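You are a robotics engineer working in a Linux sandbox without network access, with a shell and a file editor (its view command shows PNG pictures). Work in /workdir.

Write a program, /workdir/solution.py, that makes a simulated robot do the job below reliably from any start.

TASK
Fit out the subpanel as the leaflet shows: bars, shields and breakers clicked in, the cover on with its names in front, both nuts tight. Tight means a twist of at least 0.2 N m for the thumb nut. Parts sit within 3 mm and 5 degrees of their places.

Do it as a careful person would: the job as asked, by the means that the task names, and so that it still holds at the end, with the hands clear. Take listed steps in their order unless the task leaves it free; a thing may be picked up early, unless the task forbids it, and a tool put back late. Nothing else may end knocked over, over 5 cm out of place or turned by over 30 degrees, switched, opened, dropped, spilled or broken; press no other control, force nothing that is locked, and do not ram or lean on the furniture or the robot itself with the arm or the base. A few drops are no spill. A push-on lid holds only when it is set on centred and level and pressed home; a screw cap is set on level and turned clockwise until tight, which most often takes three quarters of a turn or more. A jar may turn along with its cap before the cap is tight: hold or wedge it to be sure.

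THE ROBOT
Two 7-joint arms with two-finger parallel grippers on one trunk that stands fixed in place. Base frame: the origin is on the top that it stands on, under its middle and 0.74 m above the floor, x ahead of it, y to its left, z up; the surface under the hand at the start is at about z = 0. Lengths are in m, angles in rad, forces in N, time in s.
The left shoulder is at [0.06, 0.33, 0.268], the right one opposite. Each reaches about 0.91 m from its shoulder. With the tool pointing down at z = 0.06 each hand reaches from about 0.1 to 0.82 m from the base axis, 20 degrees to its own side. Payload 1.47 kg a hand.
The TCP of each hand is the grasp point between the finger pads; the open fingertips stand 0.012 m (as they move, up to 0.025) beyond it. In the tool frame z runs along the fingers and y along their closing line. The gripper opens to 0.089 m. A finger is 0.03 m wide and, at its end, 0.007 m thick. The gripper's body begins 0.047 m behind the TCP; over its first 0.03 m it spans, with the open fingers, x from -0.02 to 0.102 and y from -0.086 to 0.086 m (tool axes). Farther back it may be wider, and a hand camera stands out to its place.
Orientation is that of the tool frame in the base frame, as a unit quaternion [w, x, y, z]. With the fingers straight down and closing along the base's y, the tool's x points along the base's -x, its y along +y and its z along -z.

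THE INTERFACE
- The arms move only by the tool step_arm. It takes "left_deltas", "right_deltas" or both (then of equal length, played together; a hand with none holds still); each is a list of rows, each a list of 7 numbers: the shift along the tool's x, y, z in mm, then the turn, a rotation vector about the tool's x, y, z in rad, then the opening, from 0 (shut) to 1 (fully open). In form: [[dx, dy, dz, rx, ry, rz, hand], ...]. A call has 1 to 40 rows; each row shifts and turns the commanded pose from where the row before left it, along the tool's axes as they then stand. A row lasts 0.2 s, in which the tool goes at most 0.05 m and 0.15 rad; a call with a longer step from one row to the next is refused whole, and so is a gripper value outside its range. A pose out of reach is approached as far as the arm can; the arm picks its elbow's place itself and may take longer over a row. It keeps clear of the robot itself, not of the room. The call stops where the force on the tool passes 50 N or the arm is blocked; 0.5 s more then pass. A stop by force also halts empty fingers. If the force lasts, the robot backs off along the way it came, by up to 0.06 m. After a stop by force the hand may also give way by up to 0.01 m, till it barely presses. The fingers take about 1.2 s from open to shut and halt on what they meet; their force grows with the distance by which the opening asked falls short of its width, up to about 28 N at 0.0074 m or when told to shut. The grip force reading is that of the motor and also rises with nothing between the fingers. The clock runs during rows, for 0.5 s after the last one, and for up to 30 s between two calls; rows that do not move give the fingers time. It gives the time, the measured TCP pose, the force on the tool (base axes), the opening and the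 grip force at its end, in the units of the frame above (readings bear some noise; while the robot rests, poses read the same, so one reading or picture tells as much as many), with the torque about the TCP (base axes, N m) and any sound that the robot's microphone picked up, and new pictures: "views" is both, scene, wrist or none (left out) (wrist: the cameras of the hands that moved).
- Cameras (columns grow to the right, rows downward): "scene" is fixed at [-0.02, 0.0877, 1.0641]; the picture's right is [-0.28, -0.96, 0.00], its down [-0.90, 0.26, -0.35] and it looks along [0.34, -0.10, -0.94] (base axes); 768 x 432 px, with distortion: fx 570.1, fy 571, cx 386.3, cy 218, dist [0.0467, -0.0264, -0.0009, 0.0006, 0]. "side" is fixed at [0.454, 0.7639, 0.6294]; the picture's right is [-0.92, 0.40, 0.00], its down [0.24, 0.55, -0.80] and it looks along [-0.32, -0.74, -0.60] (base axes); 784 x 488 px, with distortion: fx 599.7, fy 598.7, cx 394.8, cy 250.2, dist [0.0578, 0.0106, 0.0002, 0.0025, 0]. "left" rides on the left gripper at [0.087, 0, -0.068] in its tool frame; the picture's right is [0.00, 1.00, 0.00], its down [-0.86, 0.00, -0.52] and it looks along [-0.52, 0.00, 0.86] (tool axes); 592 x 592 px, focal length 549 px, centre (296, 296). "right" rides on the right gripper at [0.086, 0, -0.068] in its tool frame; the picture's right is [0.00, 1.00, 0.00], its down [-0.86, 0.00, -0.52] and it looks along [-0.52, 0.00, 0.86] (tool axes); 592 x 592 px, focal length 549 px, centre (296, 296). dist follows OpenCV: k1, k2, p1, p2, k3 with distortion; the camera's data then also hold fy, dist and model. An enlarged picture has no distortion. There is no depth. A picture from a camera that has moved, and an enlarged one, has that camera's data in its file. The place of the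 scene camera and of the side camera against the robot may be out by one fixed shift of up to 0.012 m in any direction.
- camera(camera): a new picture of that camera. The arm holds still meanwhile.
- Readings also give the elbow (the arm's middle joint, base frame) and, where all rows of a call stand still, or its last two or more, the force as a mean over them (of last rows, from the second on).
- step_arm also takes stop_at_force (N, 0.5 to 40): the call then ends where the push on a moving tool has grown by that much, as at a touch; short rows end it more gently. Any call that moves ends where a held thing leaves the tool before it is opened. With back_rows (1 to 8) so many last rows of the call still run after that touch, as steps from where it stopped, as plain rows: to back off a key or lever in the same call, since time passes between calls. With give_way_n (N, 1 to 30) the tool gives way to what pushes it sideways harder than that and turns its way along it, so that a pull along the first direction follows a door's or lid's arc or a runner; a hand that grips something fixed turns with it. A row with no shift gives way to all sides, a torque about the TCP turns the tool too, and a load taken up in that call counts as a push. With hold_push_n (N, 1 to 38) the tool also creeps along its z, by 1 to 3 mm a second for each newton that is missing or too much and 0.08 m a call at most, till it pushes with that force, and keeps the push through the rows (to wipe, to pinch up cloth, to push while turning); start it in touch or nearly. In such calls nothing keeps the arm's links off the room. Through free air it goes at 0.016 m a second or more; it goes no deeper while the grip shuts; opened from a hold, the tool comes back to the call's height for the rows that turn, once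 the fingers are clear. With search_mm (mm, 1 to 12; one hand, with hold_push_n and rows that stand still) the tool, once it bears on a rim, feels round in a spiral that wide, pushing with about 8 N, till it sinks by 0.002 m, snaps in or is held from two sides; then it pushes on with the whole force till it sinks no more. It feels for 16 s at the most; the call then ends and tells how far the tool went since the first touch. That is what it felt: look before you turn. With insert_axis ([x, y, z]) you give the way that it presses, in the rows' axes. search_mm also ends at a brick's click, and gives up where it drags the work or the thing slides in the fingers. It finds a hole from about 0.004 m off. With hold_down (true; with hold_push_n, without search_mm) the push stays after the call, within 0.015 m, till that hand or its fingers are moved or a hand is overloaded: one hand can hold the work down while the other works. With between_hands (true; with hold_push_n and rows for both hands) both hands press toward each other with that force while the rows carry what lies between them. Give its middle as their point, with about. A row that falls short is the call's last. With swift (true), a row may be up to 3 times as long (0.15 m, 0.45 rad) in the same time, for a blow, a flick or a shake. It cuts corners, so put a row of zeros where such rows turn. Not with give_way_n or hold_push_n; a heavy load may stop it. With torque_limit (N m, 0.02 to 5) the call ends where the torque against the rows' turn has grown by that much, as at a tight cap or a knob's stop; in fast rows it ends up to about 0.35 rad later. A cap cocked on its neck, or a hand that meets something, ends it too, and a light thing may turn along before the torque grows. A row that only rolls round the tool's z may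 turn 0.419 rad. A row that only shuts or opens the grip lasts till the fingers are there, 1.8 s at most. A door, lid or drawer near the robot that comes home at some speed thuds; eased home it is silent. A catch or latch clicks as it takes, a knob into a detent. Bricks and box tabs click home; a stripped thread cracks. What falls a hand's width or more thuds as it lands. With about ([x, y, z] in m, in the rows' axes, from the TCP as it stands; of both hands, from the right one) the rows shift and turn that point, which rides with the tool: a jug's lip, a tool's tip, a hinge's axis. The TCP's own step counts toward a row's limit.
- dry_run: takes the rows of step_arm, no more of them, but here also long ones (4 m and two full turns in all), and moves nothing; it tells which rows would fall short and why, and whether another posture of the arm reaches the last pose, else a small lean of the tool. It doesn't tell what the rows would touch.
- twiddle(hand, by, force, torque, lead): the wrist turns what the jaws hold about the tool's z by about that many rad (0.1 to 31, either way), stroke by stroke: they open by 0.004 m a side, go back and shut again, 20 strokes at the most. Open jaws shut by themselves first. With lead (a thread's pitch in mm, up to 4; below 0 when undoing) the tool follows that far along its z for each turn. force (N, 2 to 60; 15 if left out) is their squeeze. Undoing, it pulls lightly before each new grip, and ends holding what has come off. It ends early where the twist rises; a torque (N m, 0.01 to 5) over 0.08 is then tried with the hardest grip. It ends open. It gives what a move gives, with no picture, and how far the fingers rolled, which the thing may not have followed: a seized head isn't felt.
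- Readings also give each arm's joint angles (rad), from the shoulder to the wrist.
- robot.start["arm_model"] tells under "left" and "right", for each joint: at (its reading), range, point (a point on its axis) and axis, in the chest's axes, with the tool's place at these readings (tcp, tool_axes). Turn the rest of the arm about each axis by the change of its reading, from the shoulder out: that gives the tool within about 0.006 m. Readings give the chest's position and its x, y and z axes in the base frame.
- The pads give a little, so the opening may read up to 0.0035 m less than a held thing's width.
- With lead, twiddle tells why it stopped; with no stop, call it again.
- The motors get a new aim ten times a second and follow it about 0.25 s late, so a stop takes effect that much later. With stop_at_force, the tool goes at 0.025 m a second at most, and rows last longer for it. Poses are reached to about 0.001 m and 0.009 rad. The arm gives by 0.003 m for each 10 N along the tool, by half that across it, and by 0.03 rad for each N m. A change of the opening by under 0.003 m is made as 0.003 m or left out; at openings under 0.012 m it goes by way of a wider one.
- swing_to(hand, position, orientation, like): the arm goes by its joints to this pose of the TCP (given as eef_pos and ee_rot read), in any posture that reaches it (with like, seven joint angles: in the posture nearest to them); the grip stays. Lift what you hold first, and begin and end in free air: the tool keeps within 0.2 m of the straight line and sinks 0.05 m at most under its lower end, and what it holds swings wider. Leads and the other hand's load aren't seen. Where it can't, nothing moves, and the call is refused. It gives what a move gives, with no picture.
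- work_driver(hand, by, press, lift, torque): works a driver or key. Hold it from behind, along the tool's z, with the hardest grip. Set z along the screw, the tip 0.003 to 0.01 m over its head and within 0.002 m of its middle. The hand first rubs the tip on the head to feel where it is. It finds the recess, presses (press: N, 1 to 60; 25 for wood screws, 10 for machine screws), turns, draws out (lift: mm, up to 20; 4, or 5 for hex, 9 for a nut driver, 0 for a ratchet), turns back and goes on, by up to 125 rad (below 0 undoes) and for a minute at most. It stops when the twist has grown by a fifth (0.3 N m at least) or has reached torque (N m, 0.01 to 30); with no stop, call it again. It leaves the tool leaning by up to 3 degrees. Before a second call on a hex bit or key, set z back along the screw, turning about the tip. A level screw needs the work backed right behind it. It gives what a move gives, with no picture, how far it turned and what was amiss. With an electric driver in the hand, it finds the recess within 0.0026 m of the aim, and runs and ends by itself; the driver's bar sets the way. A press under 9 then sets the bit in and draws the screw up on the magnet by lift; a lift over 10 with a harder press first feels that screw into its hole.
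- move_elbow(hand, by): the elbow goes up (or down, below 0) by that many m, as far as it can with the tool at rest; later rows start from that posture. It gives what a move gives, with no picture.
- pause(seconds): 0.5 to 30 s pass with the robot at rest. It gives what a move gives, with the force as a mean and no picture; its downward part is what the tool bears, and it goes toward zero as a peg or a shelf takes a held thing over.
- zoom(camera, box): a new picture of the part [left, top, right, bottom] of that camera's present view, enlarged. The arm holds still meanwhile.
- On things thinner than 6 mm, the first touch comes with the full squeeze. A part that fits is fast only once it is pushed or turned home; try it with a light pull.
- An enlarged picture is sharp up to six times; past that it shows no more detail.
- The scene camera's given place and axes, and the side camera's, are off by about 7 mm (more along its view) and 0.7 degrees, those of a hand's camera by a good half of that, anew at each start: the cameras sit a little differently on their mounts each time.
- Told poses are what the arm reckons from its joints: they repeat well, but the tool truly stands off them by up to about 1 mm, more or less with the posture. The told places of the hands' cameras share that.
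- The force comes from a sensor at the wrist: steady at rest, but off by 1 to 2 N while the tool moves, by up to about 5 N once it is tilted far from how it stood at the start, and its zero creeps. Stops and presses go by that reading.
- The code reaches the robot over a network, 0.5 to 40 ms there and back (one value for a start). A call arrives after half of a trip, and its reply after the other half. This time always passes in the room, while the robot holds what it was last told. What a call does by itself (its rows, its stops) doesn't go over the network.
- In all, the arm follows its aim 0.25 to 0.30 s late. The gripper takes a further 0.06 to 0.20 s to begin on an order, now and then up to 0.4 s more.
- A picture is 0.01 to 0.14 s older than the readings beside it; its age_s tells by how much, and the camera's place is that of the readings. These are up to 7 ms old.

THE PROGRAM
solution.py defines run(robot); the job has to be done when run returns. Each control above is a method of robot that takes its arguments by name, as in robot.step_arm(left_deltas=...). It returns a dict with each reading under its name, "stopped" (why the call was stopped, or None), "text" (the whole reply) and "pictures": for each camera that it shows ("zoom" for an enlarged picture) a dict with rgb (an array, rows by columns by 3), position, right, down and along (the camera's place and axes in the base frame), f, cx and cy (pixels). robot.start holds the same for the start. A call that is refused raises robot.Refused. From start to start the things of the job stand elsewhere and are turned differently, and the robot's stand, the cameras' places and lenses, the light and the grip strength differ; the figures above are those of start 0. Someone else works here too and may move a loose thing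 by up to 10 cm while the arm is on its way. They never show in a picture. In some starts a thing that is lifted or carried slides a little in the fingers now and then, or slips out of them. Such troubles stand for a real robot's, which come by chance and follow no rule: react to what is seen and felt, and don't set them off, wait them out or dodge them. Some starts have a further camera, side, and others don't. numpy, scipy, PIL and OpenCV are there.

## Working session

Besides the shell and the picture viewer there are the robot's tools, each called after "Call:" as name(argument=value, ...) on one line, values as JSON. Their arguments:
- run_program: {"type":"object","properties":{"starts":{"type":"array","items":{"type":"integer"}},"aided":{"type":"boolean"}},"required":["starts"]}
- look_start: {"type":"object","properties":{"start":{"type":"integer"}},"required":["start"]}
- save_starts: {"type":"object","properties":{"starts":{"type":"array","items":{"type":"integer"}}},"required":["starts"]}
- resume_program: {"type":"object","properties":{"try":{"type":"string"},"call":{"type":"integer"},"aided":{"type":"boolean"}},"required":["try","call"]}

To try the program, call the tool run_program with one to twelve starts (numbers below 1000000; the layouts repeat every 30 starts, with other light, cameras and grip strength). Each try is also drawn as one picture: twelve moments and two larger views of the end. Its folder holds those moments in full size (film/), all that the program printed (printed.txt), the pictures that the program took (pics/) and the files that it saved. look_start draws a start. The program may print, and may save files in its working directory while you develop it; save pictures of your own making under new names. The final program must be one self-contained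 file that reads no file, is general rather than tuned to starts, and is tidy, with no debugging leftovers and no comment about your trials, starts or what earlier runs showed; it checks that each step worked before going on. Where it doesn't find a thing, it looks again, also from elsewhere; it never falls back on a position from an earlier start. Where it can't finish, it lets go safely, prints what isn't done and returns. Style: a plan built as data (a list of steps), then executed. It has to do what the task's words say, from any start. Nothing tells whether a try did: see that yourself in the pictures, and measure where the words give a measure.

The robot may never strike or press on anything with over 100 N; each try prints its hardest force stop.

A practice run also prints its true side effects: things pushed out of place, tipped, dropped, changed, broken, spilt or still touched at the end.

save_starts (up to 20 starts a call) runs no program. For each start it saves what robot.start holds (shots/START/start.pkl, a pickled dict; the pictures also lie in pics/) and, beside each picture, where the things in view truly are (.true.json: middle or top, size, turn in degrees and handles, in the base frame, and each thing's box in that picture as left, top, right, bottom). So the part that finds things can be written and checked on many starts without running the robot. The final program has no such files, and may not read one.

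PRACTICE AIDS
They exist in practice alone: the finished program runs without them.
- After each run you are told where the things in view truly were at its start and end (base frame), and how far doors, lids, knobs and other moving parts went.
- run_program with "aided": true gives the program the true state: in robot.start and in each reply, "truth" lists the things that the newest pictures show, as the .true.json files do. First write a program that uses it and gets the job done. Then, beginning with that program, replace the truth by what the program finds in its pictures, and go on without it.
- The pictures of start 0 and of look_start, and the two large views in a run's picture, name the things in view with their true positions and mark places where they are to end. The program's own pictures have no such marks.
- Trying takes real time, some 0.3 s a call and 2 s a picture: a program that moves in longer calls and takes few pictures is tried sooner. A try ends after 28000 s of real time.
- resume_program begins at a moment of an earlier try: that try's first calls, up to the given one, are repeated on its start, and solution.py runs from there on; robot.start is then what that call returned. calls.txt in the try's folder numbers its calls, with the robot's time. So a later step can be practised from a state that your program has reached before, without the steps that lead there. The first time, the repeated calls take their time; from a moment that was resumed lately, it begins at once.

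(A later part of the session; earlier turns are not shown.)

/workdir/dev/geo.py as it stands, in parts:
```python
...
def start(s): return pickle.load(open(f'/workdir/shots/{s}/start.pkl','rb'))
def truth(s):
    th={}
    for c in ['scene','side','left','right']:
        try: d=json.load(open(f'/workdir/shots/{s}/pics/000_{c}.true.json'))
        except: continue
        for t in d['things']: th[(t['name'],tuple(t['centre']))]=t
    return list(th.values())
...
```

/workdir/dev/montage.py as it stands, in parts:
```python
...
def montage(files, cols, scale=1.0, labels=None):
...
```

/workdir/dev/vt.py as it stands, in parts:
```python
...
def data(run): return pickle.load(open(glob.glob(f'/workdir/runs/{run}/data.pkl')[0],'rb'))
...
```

```bash
cd /workdir; cat src/d_motion.py dev/debug.py dev/t_collect.py dev/vt.py dev/geo.py dev/build.sh dev/t2.py
```

```text
# ---------------------------------------------------------------- arms

FULL_OPENING = 88.9


class Chain:
    """The kinematics of one arm, for many poses at once."""

    def __init__(self, model, chest):
        self.at = np.array(model["at"])
        self.low, self.high = np.array(model["range"]).T
        self.axes = unit(np.array(model["axis"]))
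        self.points = (np.array(model["point"]) + chest) * 1000
        self.tool = shift(*(np.array(model["tcp"]) + chest) * 1000)
        self.tool[:3, :3] = Rotation.from_matrix(np.array(model["tool_axes"]).T).as_matrix()
        self.shoulder = self.points[0]
        self.sense = np.sign(self.axes[0, 2])

    def forward(self, joints):
        """The tool's poses and the Jacobians."""
        link = np.tile(np.eye(4), (len(joints), 1, 1))
        axes, points = [], []
        for axis, point, angles in zip(self.axes, self.points, (joints - self.at).T):
            axes.append(link[:, :3, :3] @ axis)
            points.append(link[:, :3, :3] @ point + link[:, :3, 3])
            hinge = np.tile(np.eye(4), (len(joints), 1, 1))
            hinge[:, :3, :3] = Rotation.from_rotvec(np.outer(angles, axis)).as_matrix()
            hinge[:, :3, 3] = point - hinge[:, :3, :3] @ point
            link = link @ hinge
        tools, axes = link @ self.tool, np.stack(axes, 1)
        levers = tools[:, None, :3, 3] - np.stack(points, 1)
        return tools, np.concatenate([np.cross(axes, levers), axes], 2).transpose(0, 2, 1)

    def bearing(self, tool):
        """The direction from the shoulder to the wrist, seen from above."""
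        wrist = apply(tool, (0, 0, -247)) - self.shoulder
        return np.arctan2(wrist[1], wrist[0])

    def attitude(self, tool, roll=0.0):
        """The tool's lean and its heading, wound as the wrist is when rolled by about roll."""
        lean = swing(-Z, tool[:3, 2])
        ahead = -(turn(-lean) @ tool)[:3, 0]
        expected = np.pi + self.bearing(tool) - self.sense * roll
        return lean, expected + wrap(np.arctan2(ahead[1], ahead[0]) - expected)

    def solve(self, tools):
        """Easy postures for these poses, and how strained they are (infinite out of reach)."""
        tools = np.array(tools)
        joints = np.tile([0.0, -0.3, 0.0, 2.2, 0.0, 1.2, 0.0], (len(tools), 1))
        for row, tool in zip(joints, tools):
            row[0] = self.sense * self.bearing(tool)
            row[6] = self.sense * (np.pi + self.bearing(tool) - self.attitude(tool)[1])
        scale = np.array([1, 1, 1, 250, 250, 250.0])
        ease = np.array([0, 0, 1, 0, 0.4, 0, 0])
        slack = np.array([0.3, 0.5, 0.3, 0.15, 0.3, 0.3, 0.3])
        for _ in range(25):
            reached, jacobians = self.forward(joints)
            miss = np.c_[tools[:, :3, 3] - reached[:, :3, 3],
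                         turn_of(tools @ inverse(reached))] * scale
            jacobians = jacobians * scale[:, None]
            over = joints - np.clip(joints, self.low + slack, self.high - slack)
            stiffness = 0.5 + ease + 30 * (over != 0)
            normal = jacobians.transpose(0, 2, 1) @ jacobians + stiffness[:, None] * np.eye(7)
            pull = np.einsum("nij,ni->nj", jacobians, miss) - ease * joints - 30 * over
            step = np.linalg.solve(normal, pull[..., None])[..., 0]
            joints += step / np.maximum(1, np.abs(step).max(1, keepdims=True) / 0.4)
        strain = (ease * joints ** 2).sum(1) + 2 * ((over / slack) ** 2).sum(1)
        strain += 0.05 * joints[:, 6] ** 2 + 2 * ramp(joints[:, 3], 1.2, 0.7) ** 2
        good = (norm(miss, axis=1) < 1) & (np.abs(over) < 0.75 * slack).all(1)
        return joints, np.where(good & (joints[:, 3] > 0.7), strain, np.inf)


class Arm:
    """One arm with its gripper and camera."""

    def __init__(self, robot, side):
        self.robot, self.side, self.reply = robot, side, robot.start
        self.chain = Chain(robot.start["arm_model"][side], robot.start["chest position"])
        self.asked = self.opening
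        self.mount = np.eye(4)

    def reading(self, name):
        return np.array(self.reply[f"{self.side}_{name}"], float)

    @property
    def pose(self):
        pose = shift(*self.reading("eef_pos") * 1000)
        pose[:3, :3] = Rotation.from_quat(np.roll(self.reading("ee_rot"), -1)).as_matrix()
        return pose

    @property
    def opening(self):
        return float(self.reading("opening")) * 1000

    @property
    def joints(self):
        return self.reading("joint angles")

    def look(self, box=None):
        if box is None:
            picture = self.robot.camera(camera=self.side)["pictures"][self.side]
        else:
            picture = self.robot.zoom(camera=self.side, box=box)["pictures"]["zoom"]
        return View(picture, self.mount, [(hand_shape(round(self.opening)), self.pose)])

    def path(self, goals, stride=35.0, twist=0.13):
        """Poses a row apart through the goals, turning the way that the wrist has room for."""
        poses, joints = [self.pose], self.joints
        lean, heading = self.chain.attitude(poses[0], joints[6] + joints[4] * np.cos(joints[5]))
        for goal in goals:
            origin = poses[-1][:3, 3]
            new_lean, new_heading = self.chain.attitude(goal)
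            way = goal[:3, 3] - origin
            if abs(wrap(new_heading - heading)) < 0.3 and norm(way[:2]) < 60:
                new_heading = heading + wrap(new_heading - heading)
            angle = norm(new_lean - lean) + abs(new_heading - heading)
            count = int(max(norm(way) / stride, angle / twist)) + 1
            poses += [shift(*(origin + share * way)) @ turn(lean + share * (new_lean - lean))
                      @ turn(Z * (heading + share * (new_heading - heading))) @ DOWN
                      for share in np.arange(1, count + 1) / count]
            lean, heading = new_lean, new_heading
        return poses

    def rows(self, poses):
        steps = [inverse(start) @ end for start, end in zip(poses, poses[1:])]
        hand = np.clip(self.asked / FULL_OPENING, 0, 1)
        return [np.r_[step[:3, 3], turn_of(step), hand].tolist() for step in steps]

    def play(self, rows, **options):
        """Runs the rows; tells why they were stopped, if they were."""
        for first in range(0, len(rows), 40):
            deltas = {f"{self.side}_deltas": rows[first:first + 40]}
            self.reply = self.robot.step_arm(**deltas, **options)
            if self.reply["stopped"]:
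                break
        return self.reply["stopped"]

    def move(self, *goals, stride=35.0, **options):
        return self.play(self.rows(self.path(goals, stride)), **options)

    def open_to(self, opening):
        self.asked = opening
        self.play(self.rows([np.eye(4)] * 2))

    def relax(self):
        """Brings the elbow back to its easy place while the tool stays where it is."""
        (joints,), (strain,) = self.chain.solve([self.pose])
        if np.isfinite(strain) and 0.35 < np.abs(joints - self.joints).max() < 2.5:
            try:
                self.reply = self.robot.swing_to(
                    hand=self.side, position=self.reading("eef_pos").tolist(),
                    orientation=self.reading("ee_rot").tolist(), like=joints.tolist())
            except self.robot.Refused:
                pass


LENS = shift(86.5, 0, -68.3) @ turn(Y * -31.1 * DEG)


def viewpoint(target, distance, heading, slant):
    """The tool pose from which the hand camera sees the target, slant off the vertical."""
    return (shift(*target) @ turn(Z * heading) @ turn(Y * -slant) @ DOWN
            @ shift(z=-distance) @ inverse(LENS))




# ---- development harness
import pickle as _pk, time as _tm, traceback as _tb
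np.set_printoptions(precision=2, suppress=True, linewidth=200)
_LOG = []
def log(*a):
    with open('log.txt', 'a') as f: print(*a, file=f)
def fmt(p): return f"{p[:3,3].round(1)} r{(turn_of(p)/DEG).round(1)}"
def fstep(s): return f"{s[:3].round(2)} {(s[3:]/DEG).round(2)}"
class Spy:
    def __init__(s, r): s._r = r; s.start = r.start; s.Refused = r.Refused; s.n = 0; s.truth = r.start.get('truth')
    def __getattr__(s, name):
        fn = getattr(s._r, name)
        def call(**kw):
            s.n += 1
            try: r = fn(**kw)
            except s.Refused as e:
                log(f'  #{s.n} {name} REFUSED', e); raise
            if r.get('truth'): s.truth = r['truth']
            opt = {k: v for k, v in kw.items() if 'deltas' not in k and k not in ('position', 'orientation', 'like', 'insert_axis')}
            side = kw.get('hand') or ('left' if 'left_deltas' in kw else 'right')
            extra = {k: v for k, v in r.items() if v and not k.startswith(('left_', 'right_', 'chest')) and 'joints allow' not in k and k not in ('text', 'truth', 'pictures', 'time_s', 'taken')}
            if side + '_eef_pos' in r:
                log(f"  #{s.n} {name[:5]} {side[0]} t{r['time_s']} p{(np.array(r[side+'_eef_pos'])*1000).round(1)} F{r[side+'_force']} M{r[side+'_torque']} o{r[side+'_opening']*1000:.1f}/{r[side+'_finger_force']} q{np.array(r[side+'_joint angles'])}", opt or '', extra or '')
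            else: log(f'  #{s.n} {name}', opt or '', extra or '')
            for p in r.get('pictures', {}).values(): p['call'] = s.n
            return r
        return call
def run(robot):
    robot = Spy(robot)
    L, R = Arm(robot, 'left'), Arm(robot, 'right')
    T = robot.start['truth']
    box = np.array([t for t in T if t['name'] == 'subpanel box'][0]['centre']) * 1000; box[2] = 20
    data = []
    def shot(arm, tag, tool):
        here = arm.pose
        goals = [tool]
        arm.move(*goals); arm.relax()
        log(tag, fstep(step_between(tool, arm.pose)), arm.chain.solve([tool]))
        r = robot.camera(camera=arm.side)
        data.append(dict(side=arm.side, tag=tag, pic=r['pictures'][arm.side], tool=arm.pose, opening=arm.opening, truth=r['truth']))
    def park(arm):
        s = np.sign(arm.chain.shoulder[1])
        arm.move(shift(220, s * 560, 260) @ turn(Z * (np.pi + s * 55 * DEG)) @ DOWN); arm.relax()
    for arm in (L, R):
        p = arm.pose; p[0, 3] = min(p[0, 3], 380); p[2, 3] = max(p[2, 3], 300); arm.move(p)
    park(R)
    for arm, s in ((L, 1), (R, -1)):
        shot(arm, 'mid', viewpoint((330, 20, 0), 480, np.pi + s * np.pi / 2, 0))
        b = arm.chain.bearing(shift(*box) @ DOWN)
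        for k in (135, 45, -45, -135):
            shot(arm, 'cal', viewpoint(box, 300, np.pi + b + s * k * DEG, 25 * DEG))
        shot(arm, 'cal', viewpoint(box, 220, np.pi + b - s * 100 * DEG, 5 * DEG))
        if s > 0: shot(arm, 'leaf', viewpoint((540, box[1], 100), 450, 0, 40 * DEG))
        c = (290, box[1] + s * 290, 0)
        shot(arm, 'tray', viewpoint(c, 420, np.pi - s * np.pi / 2, 0))
        shot(arm, 'tray', viewpoint(c, 380, np.pi, 20 * DEG))
        park(arm)
    for cam in ('scene', 'side'):
        if cam in robot.start['pictures']:
            r = robot.camera(camera=cam); data.append(dict(side=cam, tag=cam, pic=r['pictures'][cam], truth=r['truth']))
    _pk.dump(data, open('data.pkl', 'wb'))
import sys; sys.path.insert(0,'/workdir/dev')
from sol import *
import pickle, geo, time, glob
from montage import montage
np.set_printoptions(precision=2, suppress=True, linewidth=200)
def fmt(p): return f"{p[:3,3].round(1)} r{(turn_of(p)/DEG).round(2)}"
def fstep(s): return f"{s[:3].round(2)} {(s[3:]/DEG).round(2)}"
def data(run): return pickle.load(open(glob.glob(f'/workdir/runs/{run}/data.pkl')[0],'rb'))
def mkview(d,mount=np.eye(4)): return View(d['pic'],mount,[(hand_shape(round(d['opening'])),d['tool'])] if 'tool' in d else [])
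def overlay(view,items,z=2,crop=None):
    im=cv2.resize(view.rgb[...,::-1].clip(0,255).astype(np.uint8),None,fx=z,fy=z,interpolation=cv2.INTER_CUBIC); allp=[]
    for shape,pose in items:
        p=Probe(view,shape,pose,5,[i for i in items if i[1] is not pose])
        if not len(p.points): continue
        off,w=p.match(np.zeros(len(p.points)),0.8); allp.append(p.pixels)
        for q,k in zip(p.pixels,w): cv2.circle(im,tuple(int(a) for a in np.rint(((q+.5)*z-.5)*16)),12,(0,255,255) if k>0.25 else (255,0,255),-1,cv2.LINE_AA,4)
    if crop:
        c=(view.project(apply(items[0][1],items[0][0].middle))*z); im=cv2.getRectSubPix(im,(crop,crop),tuple(map(float,c)))
    return im
def true_box(s):
    t=[t for t in geo.truth(s%30) if t['name']=='subpanel box'][0]
    return shift(t['centre'][0]*1000,t['centre'][1]*1000,0)@turn(Z*t['yaw']*DEG)
import numpy as np, cv2, pickle, json
def project(c,P):
    P=np.asarray(P,float)-c['position']
    z=P@np.asarray(c['along']); x=P@np.asarray(c['right'])/z; y=P@np.asarray(c['down'])/z
    if c.get('dist') is not None:
        k1,k2,p1,p2,k3=c['dist']; r2=x*x+y*y; k=1+r2*(k1+r2*(k2+r2*k3))
        x,y=x*k+2*p1*x*y+p2*(r2+2*x*x),y*k+p1*(r2+2*y*y)+2*p2*x*y
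    return np.stack([c['cx']+c['f']*x,c['cy']+c.get('fy',c['f'])*y],-1)
def plane(c,o,u,v,w,h):
    i,j=np.meshgrid(np.arange(w),np.arange(h))
    P=np.asarray(o)+i[...,None]*np.asarray(u)+j[...,None]*np.asarray(v)
    uv=(project(c,P)-0.5).astype(np.float32)
    return cv2.remap(c['rgb'],uv[...,0],uv[...,1],cv2.INTER_LINEAR)
def start(s): return pickle.load(open(f'/workdir/shots/{s}/start.pkl','rb'))
def truth(s):
    th={}
    for c in ['scene','side','left','right']:
        try: d=json.load(open(f'/workdir/shots/{s}/pics/000_{c}.true.json'))
        except: continue
        for t in d['things']: th[(t['name'],tuple(t['centre']))]=t
    return list(th.values())
def pic(path):
    path=path.replace('.png','')
    c=json.load(open(path+'.json'))
    for k in ('position','right','down','along'): c[k]=np.array(c[k])
    c['rgb']=cv2.imread(path+'.png')[...,::-1].copy(); return c
#!/bin/bash
cd /workdir; cat src/*.py > solution.py
if [ -n "$1" ]; then cat dev/debug.py dev/t_$1.py >> solution.py; fi
cat src/*.py > dev/sol.py; python3 -c "import ast;ast.parse(open('solution.py').read())"
from vt import *
NAMES={'subpanel box':BOX,'panel cover':COVER,'lug shield':SHIELD,'thumb nut':NUT,'neutral bar':NEUTRAL_BAR,'ground bar':GROUND_BAR,'fifteen amp breaker':AMP_15,'twenty amp breaker':AMP_20,'thirty amp breaker':AMP_30}
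def show(v,kind,floor,n,T,out):
    t0=time.time(); res=[]
    for spot in likely_spots(v,kind,floor,n):
        s=search(v,kind,spot,0.7*kind.shape.radius)
        if s is None: res.append('-'); continue
        c=apply(s.pose,kind.shape.middle); t=min([t for t in T if NAMES[t['name']] is kind],key=lambda t:norm(np.array(t['centre'])*1000-c))
        e=c-np.array(t['centre'])*1000; tilt=np.arccos(np.clip(s.pose[2,2],-1,1))/DEG; ok=norm(e)<8 and abs(tilt-t['tilt'])<10
        res.append(f"{'OK' if ok else 'x'} {s.colour:.2f}/{s.support:.2f}"+(f" {e.round(1)}" if norm(e)<20 else '')+(f" t{tilt:.0f}" if not ok else ''))
        if ok: out.append((v,s))
    print('  ',kind.name,f'{time.time()-t0:.1f}s',' | '.join(res))
if __name__=='__main__':
  out=[]
  for s in (1,2):
    D=data(f'006_start{s}'); T=geo.truth(s)
    for side in ('left','right'):
        V=[mkview(d) for d in D if d['side']==side and d['tag'] in('mid','cal')]
        show(V[0],BOX,0,2,T,[])
        m,p=calibrate(V,BOX_SHAPE,true_box(s))
        for d in D:
            if d['side']==side and d['tag']=='tray':
                v=mkview(d,m)
                for kind,fl,n in ([(COVER,25,2),(NEUTRAL_BAR,9,5),(GROUND_BAR,9,3)] if side=='left' else [(SHIELD,9,4),(NUT,9,12),(AMP_15,9,4),(AMP_20,9,4),(AMP_30,9,3)]):
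                    show(v,kind,fl,n,T,out)
  pickle.dump([(v.__dict__|{'likeness':None,'screens':[]},s.kind.name,s.pose) for v,s in out],open('/tmp/obs.pkl','wb'))
```

View /workdir/start0/pics/000_scene.png

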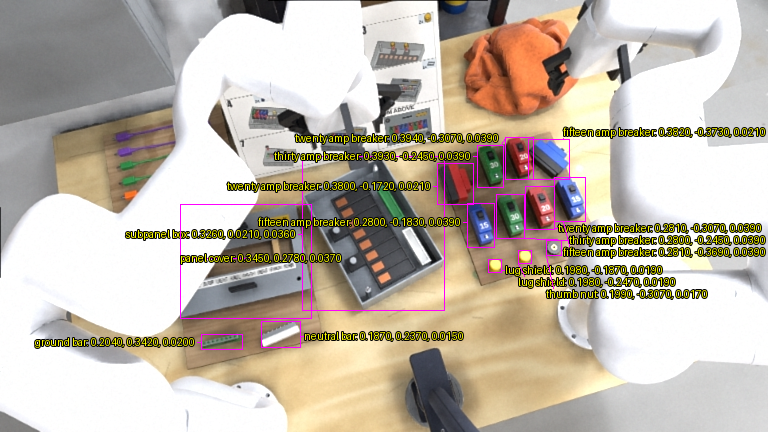

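View /workdir/start0/pics/000_side.png

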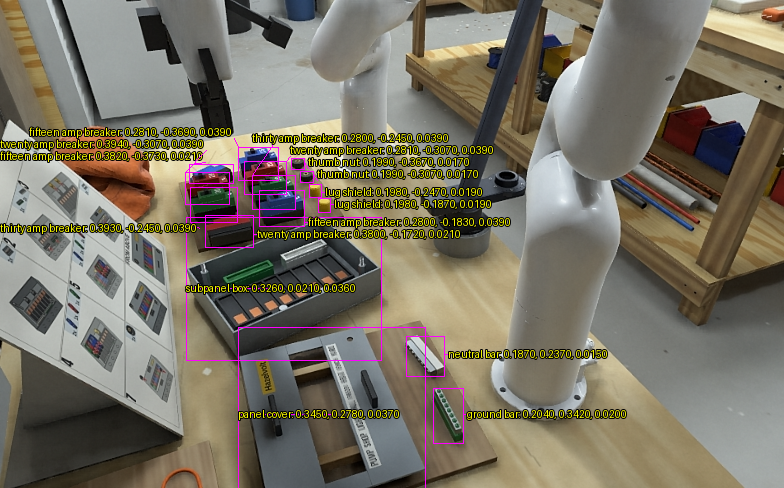

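```bash
cd /workdir/dev; cat montage.py dims.py dims2.py; python3 -c "
import geo, numpy as np
for s in range(30):
    T=geo.truth(s)
    st=geo.start(s)
    print(s, 'side' if 'side' in st['pictures'] else '    ', 'sh',np.round(np.array(st['arm_model']['left']['point'][0])+st['chest position'],3), end=' ')
    for t in T:
        if t['name']=='subpanel box': print('box',np.round(np.array(t['centre'][:2])*1000),round(t['yaw']),end=' ')
    print([ (t['name'][:6],[int(v*1000) for v in t['centre'][:2]],round(t['tilt'])) for t in T if t['tilt']>5], len(T))
print(geo.truth(0)[0])
"
```

```text
import sys, cv2, numpy as np
def montage(files, cols, scale=1.0, labels=None):
    ims=[]
    for i,f in enumerate(files):
        im=cv2.imread(f) if isinstance(f,str) else f
        im=cv2.resize(im,None,fx=scale,fy=scale,interpolation=cv2.INTER_AREA if scale<1 else cv2.INTER_CUBIC)
        if labels: cv2.putText(im,str(labels[i]),(5,20),cv2.FONT_HERSHEY_SIMPLEX,0.7,(0,0,255),2)
        ims.append(im)
    h=max(i.shape[0] for i in ims); w=max(i.shape[1] for i in ims)
    rows=(len(ims)+cols-1)//cols
    out=np.zeros((rows*h,cols*w,3),np.uint8)
    for k,im in enumerate(ims):
        out[(k//cols)*h:(k//cols)*h+im.shape[0],(k%cols)*w:(k%cols)*w+im.shape[1]]=im
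    return out
if __name__=='__main__':
    out,cols,scale=sys.argv[1],int(sys.argv[2]),float(sys.argv[3])
    cv2.imwrite(out,montage(sys.argv[4:],cols,scale))
from vt import *
from collections import defaultdict
def edge_report(shape,obs,minn=25,width=1.3,reach=6):
    G=defaultdict(list)
    for v,pose,scr in obs:
        p=Probe(v,shape,pose,reach,scr)
        if not len(p.points): continue
        off,w=p.match(np.zeros(len(p.points)),width); g=p.gain@pose[:3,:3]
        for e,o,k,gg in zip(p.edges,off,w,g):
            ax=np.argmax(abs(e[3:6]))
            if abs(e[3+ax])<0.999 or e[12]: continue
            oth=[i for i in range(3) if i!=ax]
            G[('xyz'[ax],)+tuple(e[oth].round(2).tolist())].append((*gg[oth],o,k))
    for key in sorted(G):
        a=np.array(G[key])
        if len(a)<minn: continue
        w=a[:,3].copy(); d=np.zeros(2)
        for it in range(8):
            d=np.linalg.solve(a[:,:2].T*w@a[:,:2]+np.eye(2)*0.02*w.sum()+1e-6*np.eye(2),a[:,:2].T*w@a[:,2]); r=a[:,2]-a[:,:2]@d; w=(a[:,3]>0.02)*np.exp(-0.5*(r/0.6)**2)
        print(key[0],'%.1f,%.1f'%key[1:],'>%+.2f,%+.2f'%tuple(d),'w%.2f'%a[:,3].mean(),end=' | ')
    print()
if __name__=='__main__':
  obs=[]
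  for s in (1,2):
    D=data(f'006_start{s}')
    for side in ('left','right'):
        V=[mkview(d) for d in D if d['side']==side and d['tag'] in('mid','cal')]
        m,p=calibrate(V,BOX_SHAPE,true_box(s))
        obs+=[(v,fit([v],BOX_SHAPE,p,slack(1.5,1.5,.3,.5)).pose,[]) for v in V[1:]]
  edge_report(BOX_SHAPE,obs,70)
from dims import *
def disc_report(shape,obs):
    for k,pr in enumerate(shape.prisms):
        if not pr.smooth: continue
        c=pr.outline.mean(0); r=norm(pr.outline[0]-c)*np.cos(np.pi/len(pr.outline)); rows=[]
        for v,pose,scr in obs:
            p=Probe(v,shape,pose,6,scr)
            if not len(p.points): continue
            off,w=p.match(np.zeros(len(p.points)),1.5); g=p.gain@pose[:3,:3]; e=p.edges
            rad=norm(e[:,:2]-c,axis=1); m=(abs(rad-r)<0.35)&(e[:,2]>pr.low-.01)&(e[:,2]<pr.high+.01)
            top=e[:,2]>pr.high-.2; low=(e[:,2]<pr.low+.2)&~top; gr=(g[:,:2]*unit(e[:,:2]-c)).sum(1)
            rows.append(np.c_[g[:,:2],gr*~top,gr*top,g[:,2]*top,g[:,2]*low,off,w][m])
        a=np.vstack(rows); w=a[:,7].copy()
        for it in range(8):
            d=np.linalg.solve(a[:,:6].T*w@a[:,:6]+np.eye(6)*.3,a[:,:6].T*w@a[:,6]); w=a[:,7]**.3*np.exp(-0.5*((a[:,6]-a[:,:6]@d)/0.7)**2)
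        print('disc',c.round(1),'r',round(r,1),pr.low,pr.high,'dxy',d[:2],'dr',d[2:4],'dtop,dlow',d[4:],round(w.mean(),2))
if __name__=='__main__':
  obs=[]
  for s in (1,2):
    D=data(f'006_start{s}')
    for side in ('left','right'):
        V=[mkview(d) for d in D if d['side']==side and d['tag'] in('mid','cal')]
        m,p=calibrate(V,BOX_SHAPE,true_box(s)); print(fmt(m),fmt(p))
        obs+=[(v,fit([v],BOX_SHAPE,p,slack(1.5,1.5,.3,.5)).pose,[]) for v in V[1:]]
  edge_report(BOX_SHAPE,obs,125); disc_report(BOX_SHAPE,obs)
0 side sh [0.06  0.33  0.268] box [326.  21.] 13 [('neutra', [187, 237], 90), ('fiftee', [382, -373], 90), ('twenty', [380, -172], 90)] 16
1 side sh [0.06  0.33  0.268] box [299.  15.] -95 [('neutra', [184, 226], 90), ('fiftee', [277, -415], 90)] 16
2 side sh [0.06  0.33  0.268] box [356. 123.] 87 [('ground', [192, 446], 90), ('fiftee', [393, -268], 90), ('fiftee', [280, -91], 90), ('twenty', [407, -71], 90)] 16
3 side sh [0.06  0.33  0.268] box [268.   7.] 115 [] 16
4 side sh [0.06  0.33  0.268] box [302.  13.] -165 [('ground', [197, 364], 90), ('twenty', [413, -191], 90)] 16
5 side sh [0.06  0.33  0.268] box [269.  42.] 167 [('ground', [203, 372], 90), ('thirty', [406, -239], 90), ('fiftee', [436, -360], 90), ('fiftee', [303, -379], 90)] 16
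6 side sh [0.06  0.33  0.268] box [281.  47.] -90 [('ground', [203, 374], 90)] 16
7 side sh [0.06  0.33  0.268] box [331. 106.] -176 [('neutra', [191, 292], 90), ('thirty', [294, -215], 90)] 16
8 side sh [0.06  0.33  0.268] box [286.  13.] -103 [('ground', [223, 352], 90), ('twenty', [415, -327], 90), ('fiftee', [280, -388], 90)] 16
9 side sh [0.06  0.33  0.268] box [287. -90.] -15 [] 16
10 side sh [0.06  0.33  0.268] box [294. -19.] -4 [('neutra', [221, 259], 90), ('ground', [217, 349], 90), ('thirty', [402, -278], 90), ('fiftee', [276, -203], 90)] 16
11 side sh [0.06  0.33  0.268] box [322. 105.] -103 [('neutra', [201, 331], 90)] 16
12 side sh [0.06  0.33  0.268] box [333.   7.] 134 [('fiftee', [388, -384], 90), ('fiftee', [300, -183], 90), ('twenty', [415, -201], 90)] 16
13 side sh [0.06  0.33  0.268] box [328.  40.] 173 [] 16
14 side sh [0.06  0.33  0.268] box [310.  70.] -91 [('fiftee', [393, -344], 90), ('fiftee', [306, -139], 90)] 16
15 side sh [0.06  0.33  0.268] box [305. 134.] -1 [('fiftee', [304, -93], 90), ('twenty', [434, -111], 90)] 16
16 side sh [0.06  0.33  0.268] box [291.  69.] 12 [] 16
17 side sh [0.06  0.33  0.268] box [269. -62.] 177 [('neutra', [204, 207], 90), ('fiftee', [306, -253], 90)] 16
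18 side sh [0.06  0.33  0.268] box [270. -22.] 176 [('neutra', [196, 215], 90)] 16
19 side sh [0.06  0.33  0.268] box [343. -12.] 8 [('neutra', [189, 218], 90), ('fiftee', [315, -378], 90)] 16
20 side sh [0.06  0.33  0.268] box [343.  49.] 99 [('neutra', [193, 298], 90), ('fiftee', [311, -352], 90)] 16
21 side sh [0.06  0.33  0.268] box [330. 139.] -178 [('fiftee', [402, -294], 90)] 16
22 side sh [0.06  0.33  0.268] box [279. -30.] -177 [('ground', [208, 321], 90), ('twenty', [427, -336], 90), ('fiftee', [322, -369], 90)] 16
23 side sh [0.06  0.33  0.268] box [315.  20.] -83 [('neutra', [195, 252], 90)] 16
24 side sh [0.06  0.33  0.268] box [314.  26.] -86 [('ground', [192, 366], 90), ('fiftee', [292, -216], 90), ('fiftee', [330, -400], 90)] 16
25 side sh [0.06  0.33  0.268] box [324.  14.] 18 [('ground', [203, 323], 90)] 16
26 side sh [0.06  0.33  0.268] box [355.  18.] 74 [('ground', [233, 369], 90), ('thirty', [390, -257], 90)] 16
27 side sh [0.06  0.33  0.268] box [315. 111.] 26 [('ground', [185, 472], 90)] 16
28 side sh [0.06  0.33  0.268] box [294. -83.] -90 [('ground', [227, 238], 90), ('twenty', [441, -295], 90), ('fiftee', [307, -501], 90)] 16
29 side sh [0.06  0.33  0.268] box [340.  34.] 3 [('neutra', [213, 222], 90), ('twenty', [407, -192], 90)] 16
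{'name': 'subpanel box', 'centre': [0.326, 0.021, 0.036], 'size': [0.245, 0.175, 0.072], 'yaw': 13.0, 'tilt': 0, 'foot_top_z': [0.0, 0.072]}
```

```bash
cd /workdir/dev; python3 -c "
from vt import *
ims=[]
for s in (1,2):
    for d in data(f'006_start{s}'):
        if d['tag'] in ('tray','leaf'): ims.append(d['pic']['rgb'][...,::-1].copy())
cv2.imwrite('/workdir/view/m.png',montage([ims[i] for i in (0,1,3,5,6,8)],3,0.9))
"
```

```text
(no output)
```

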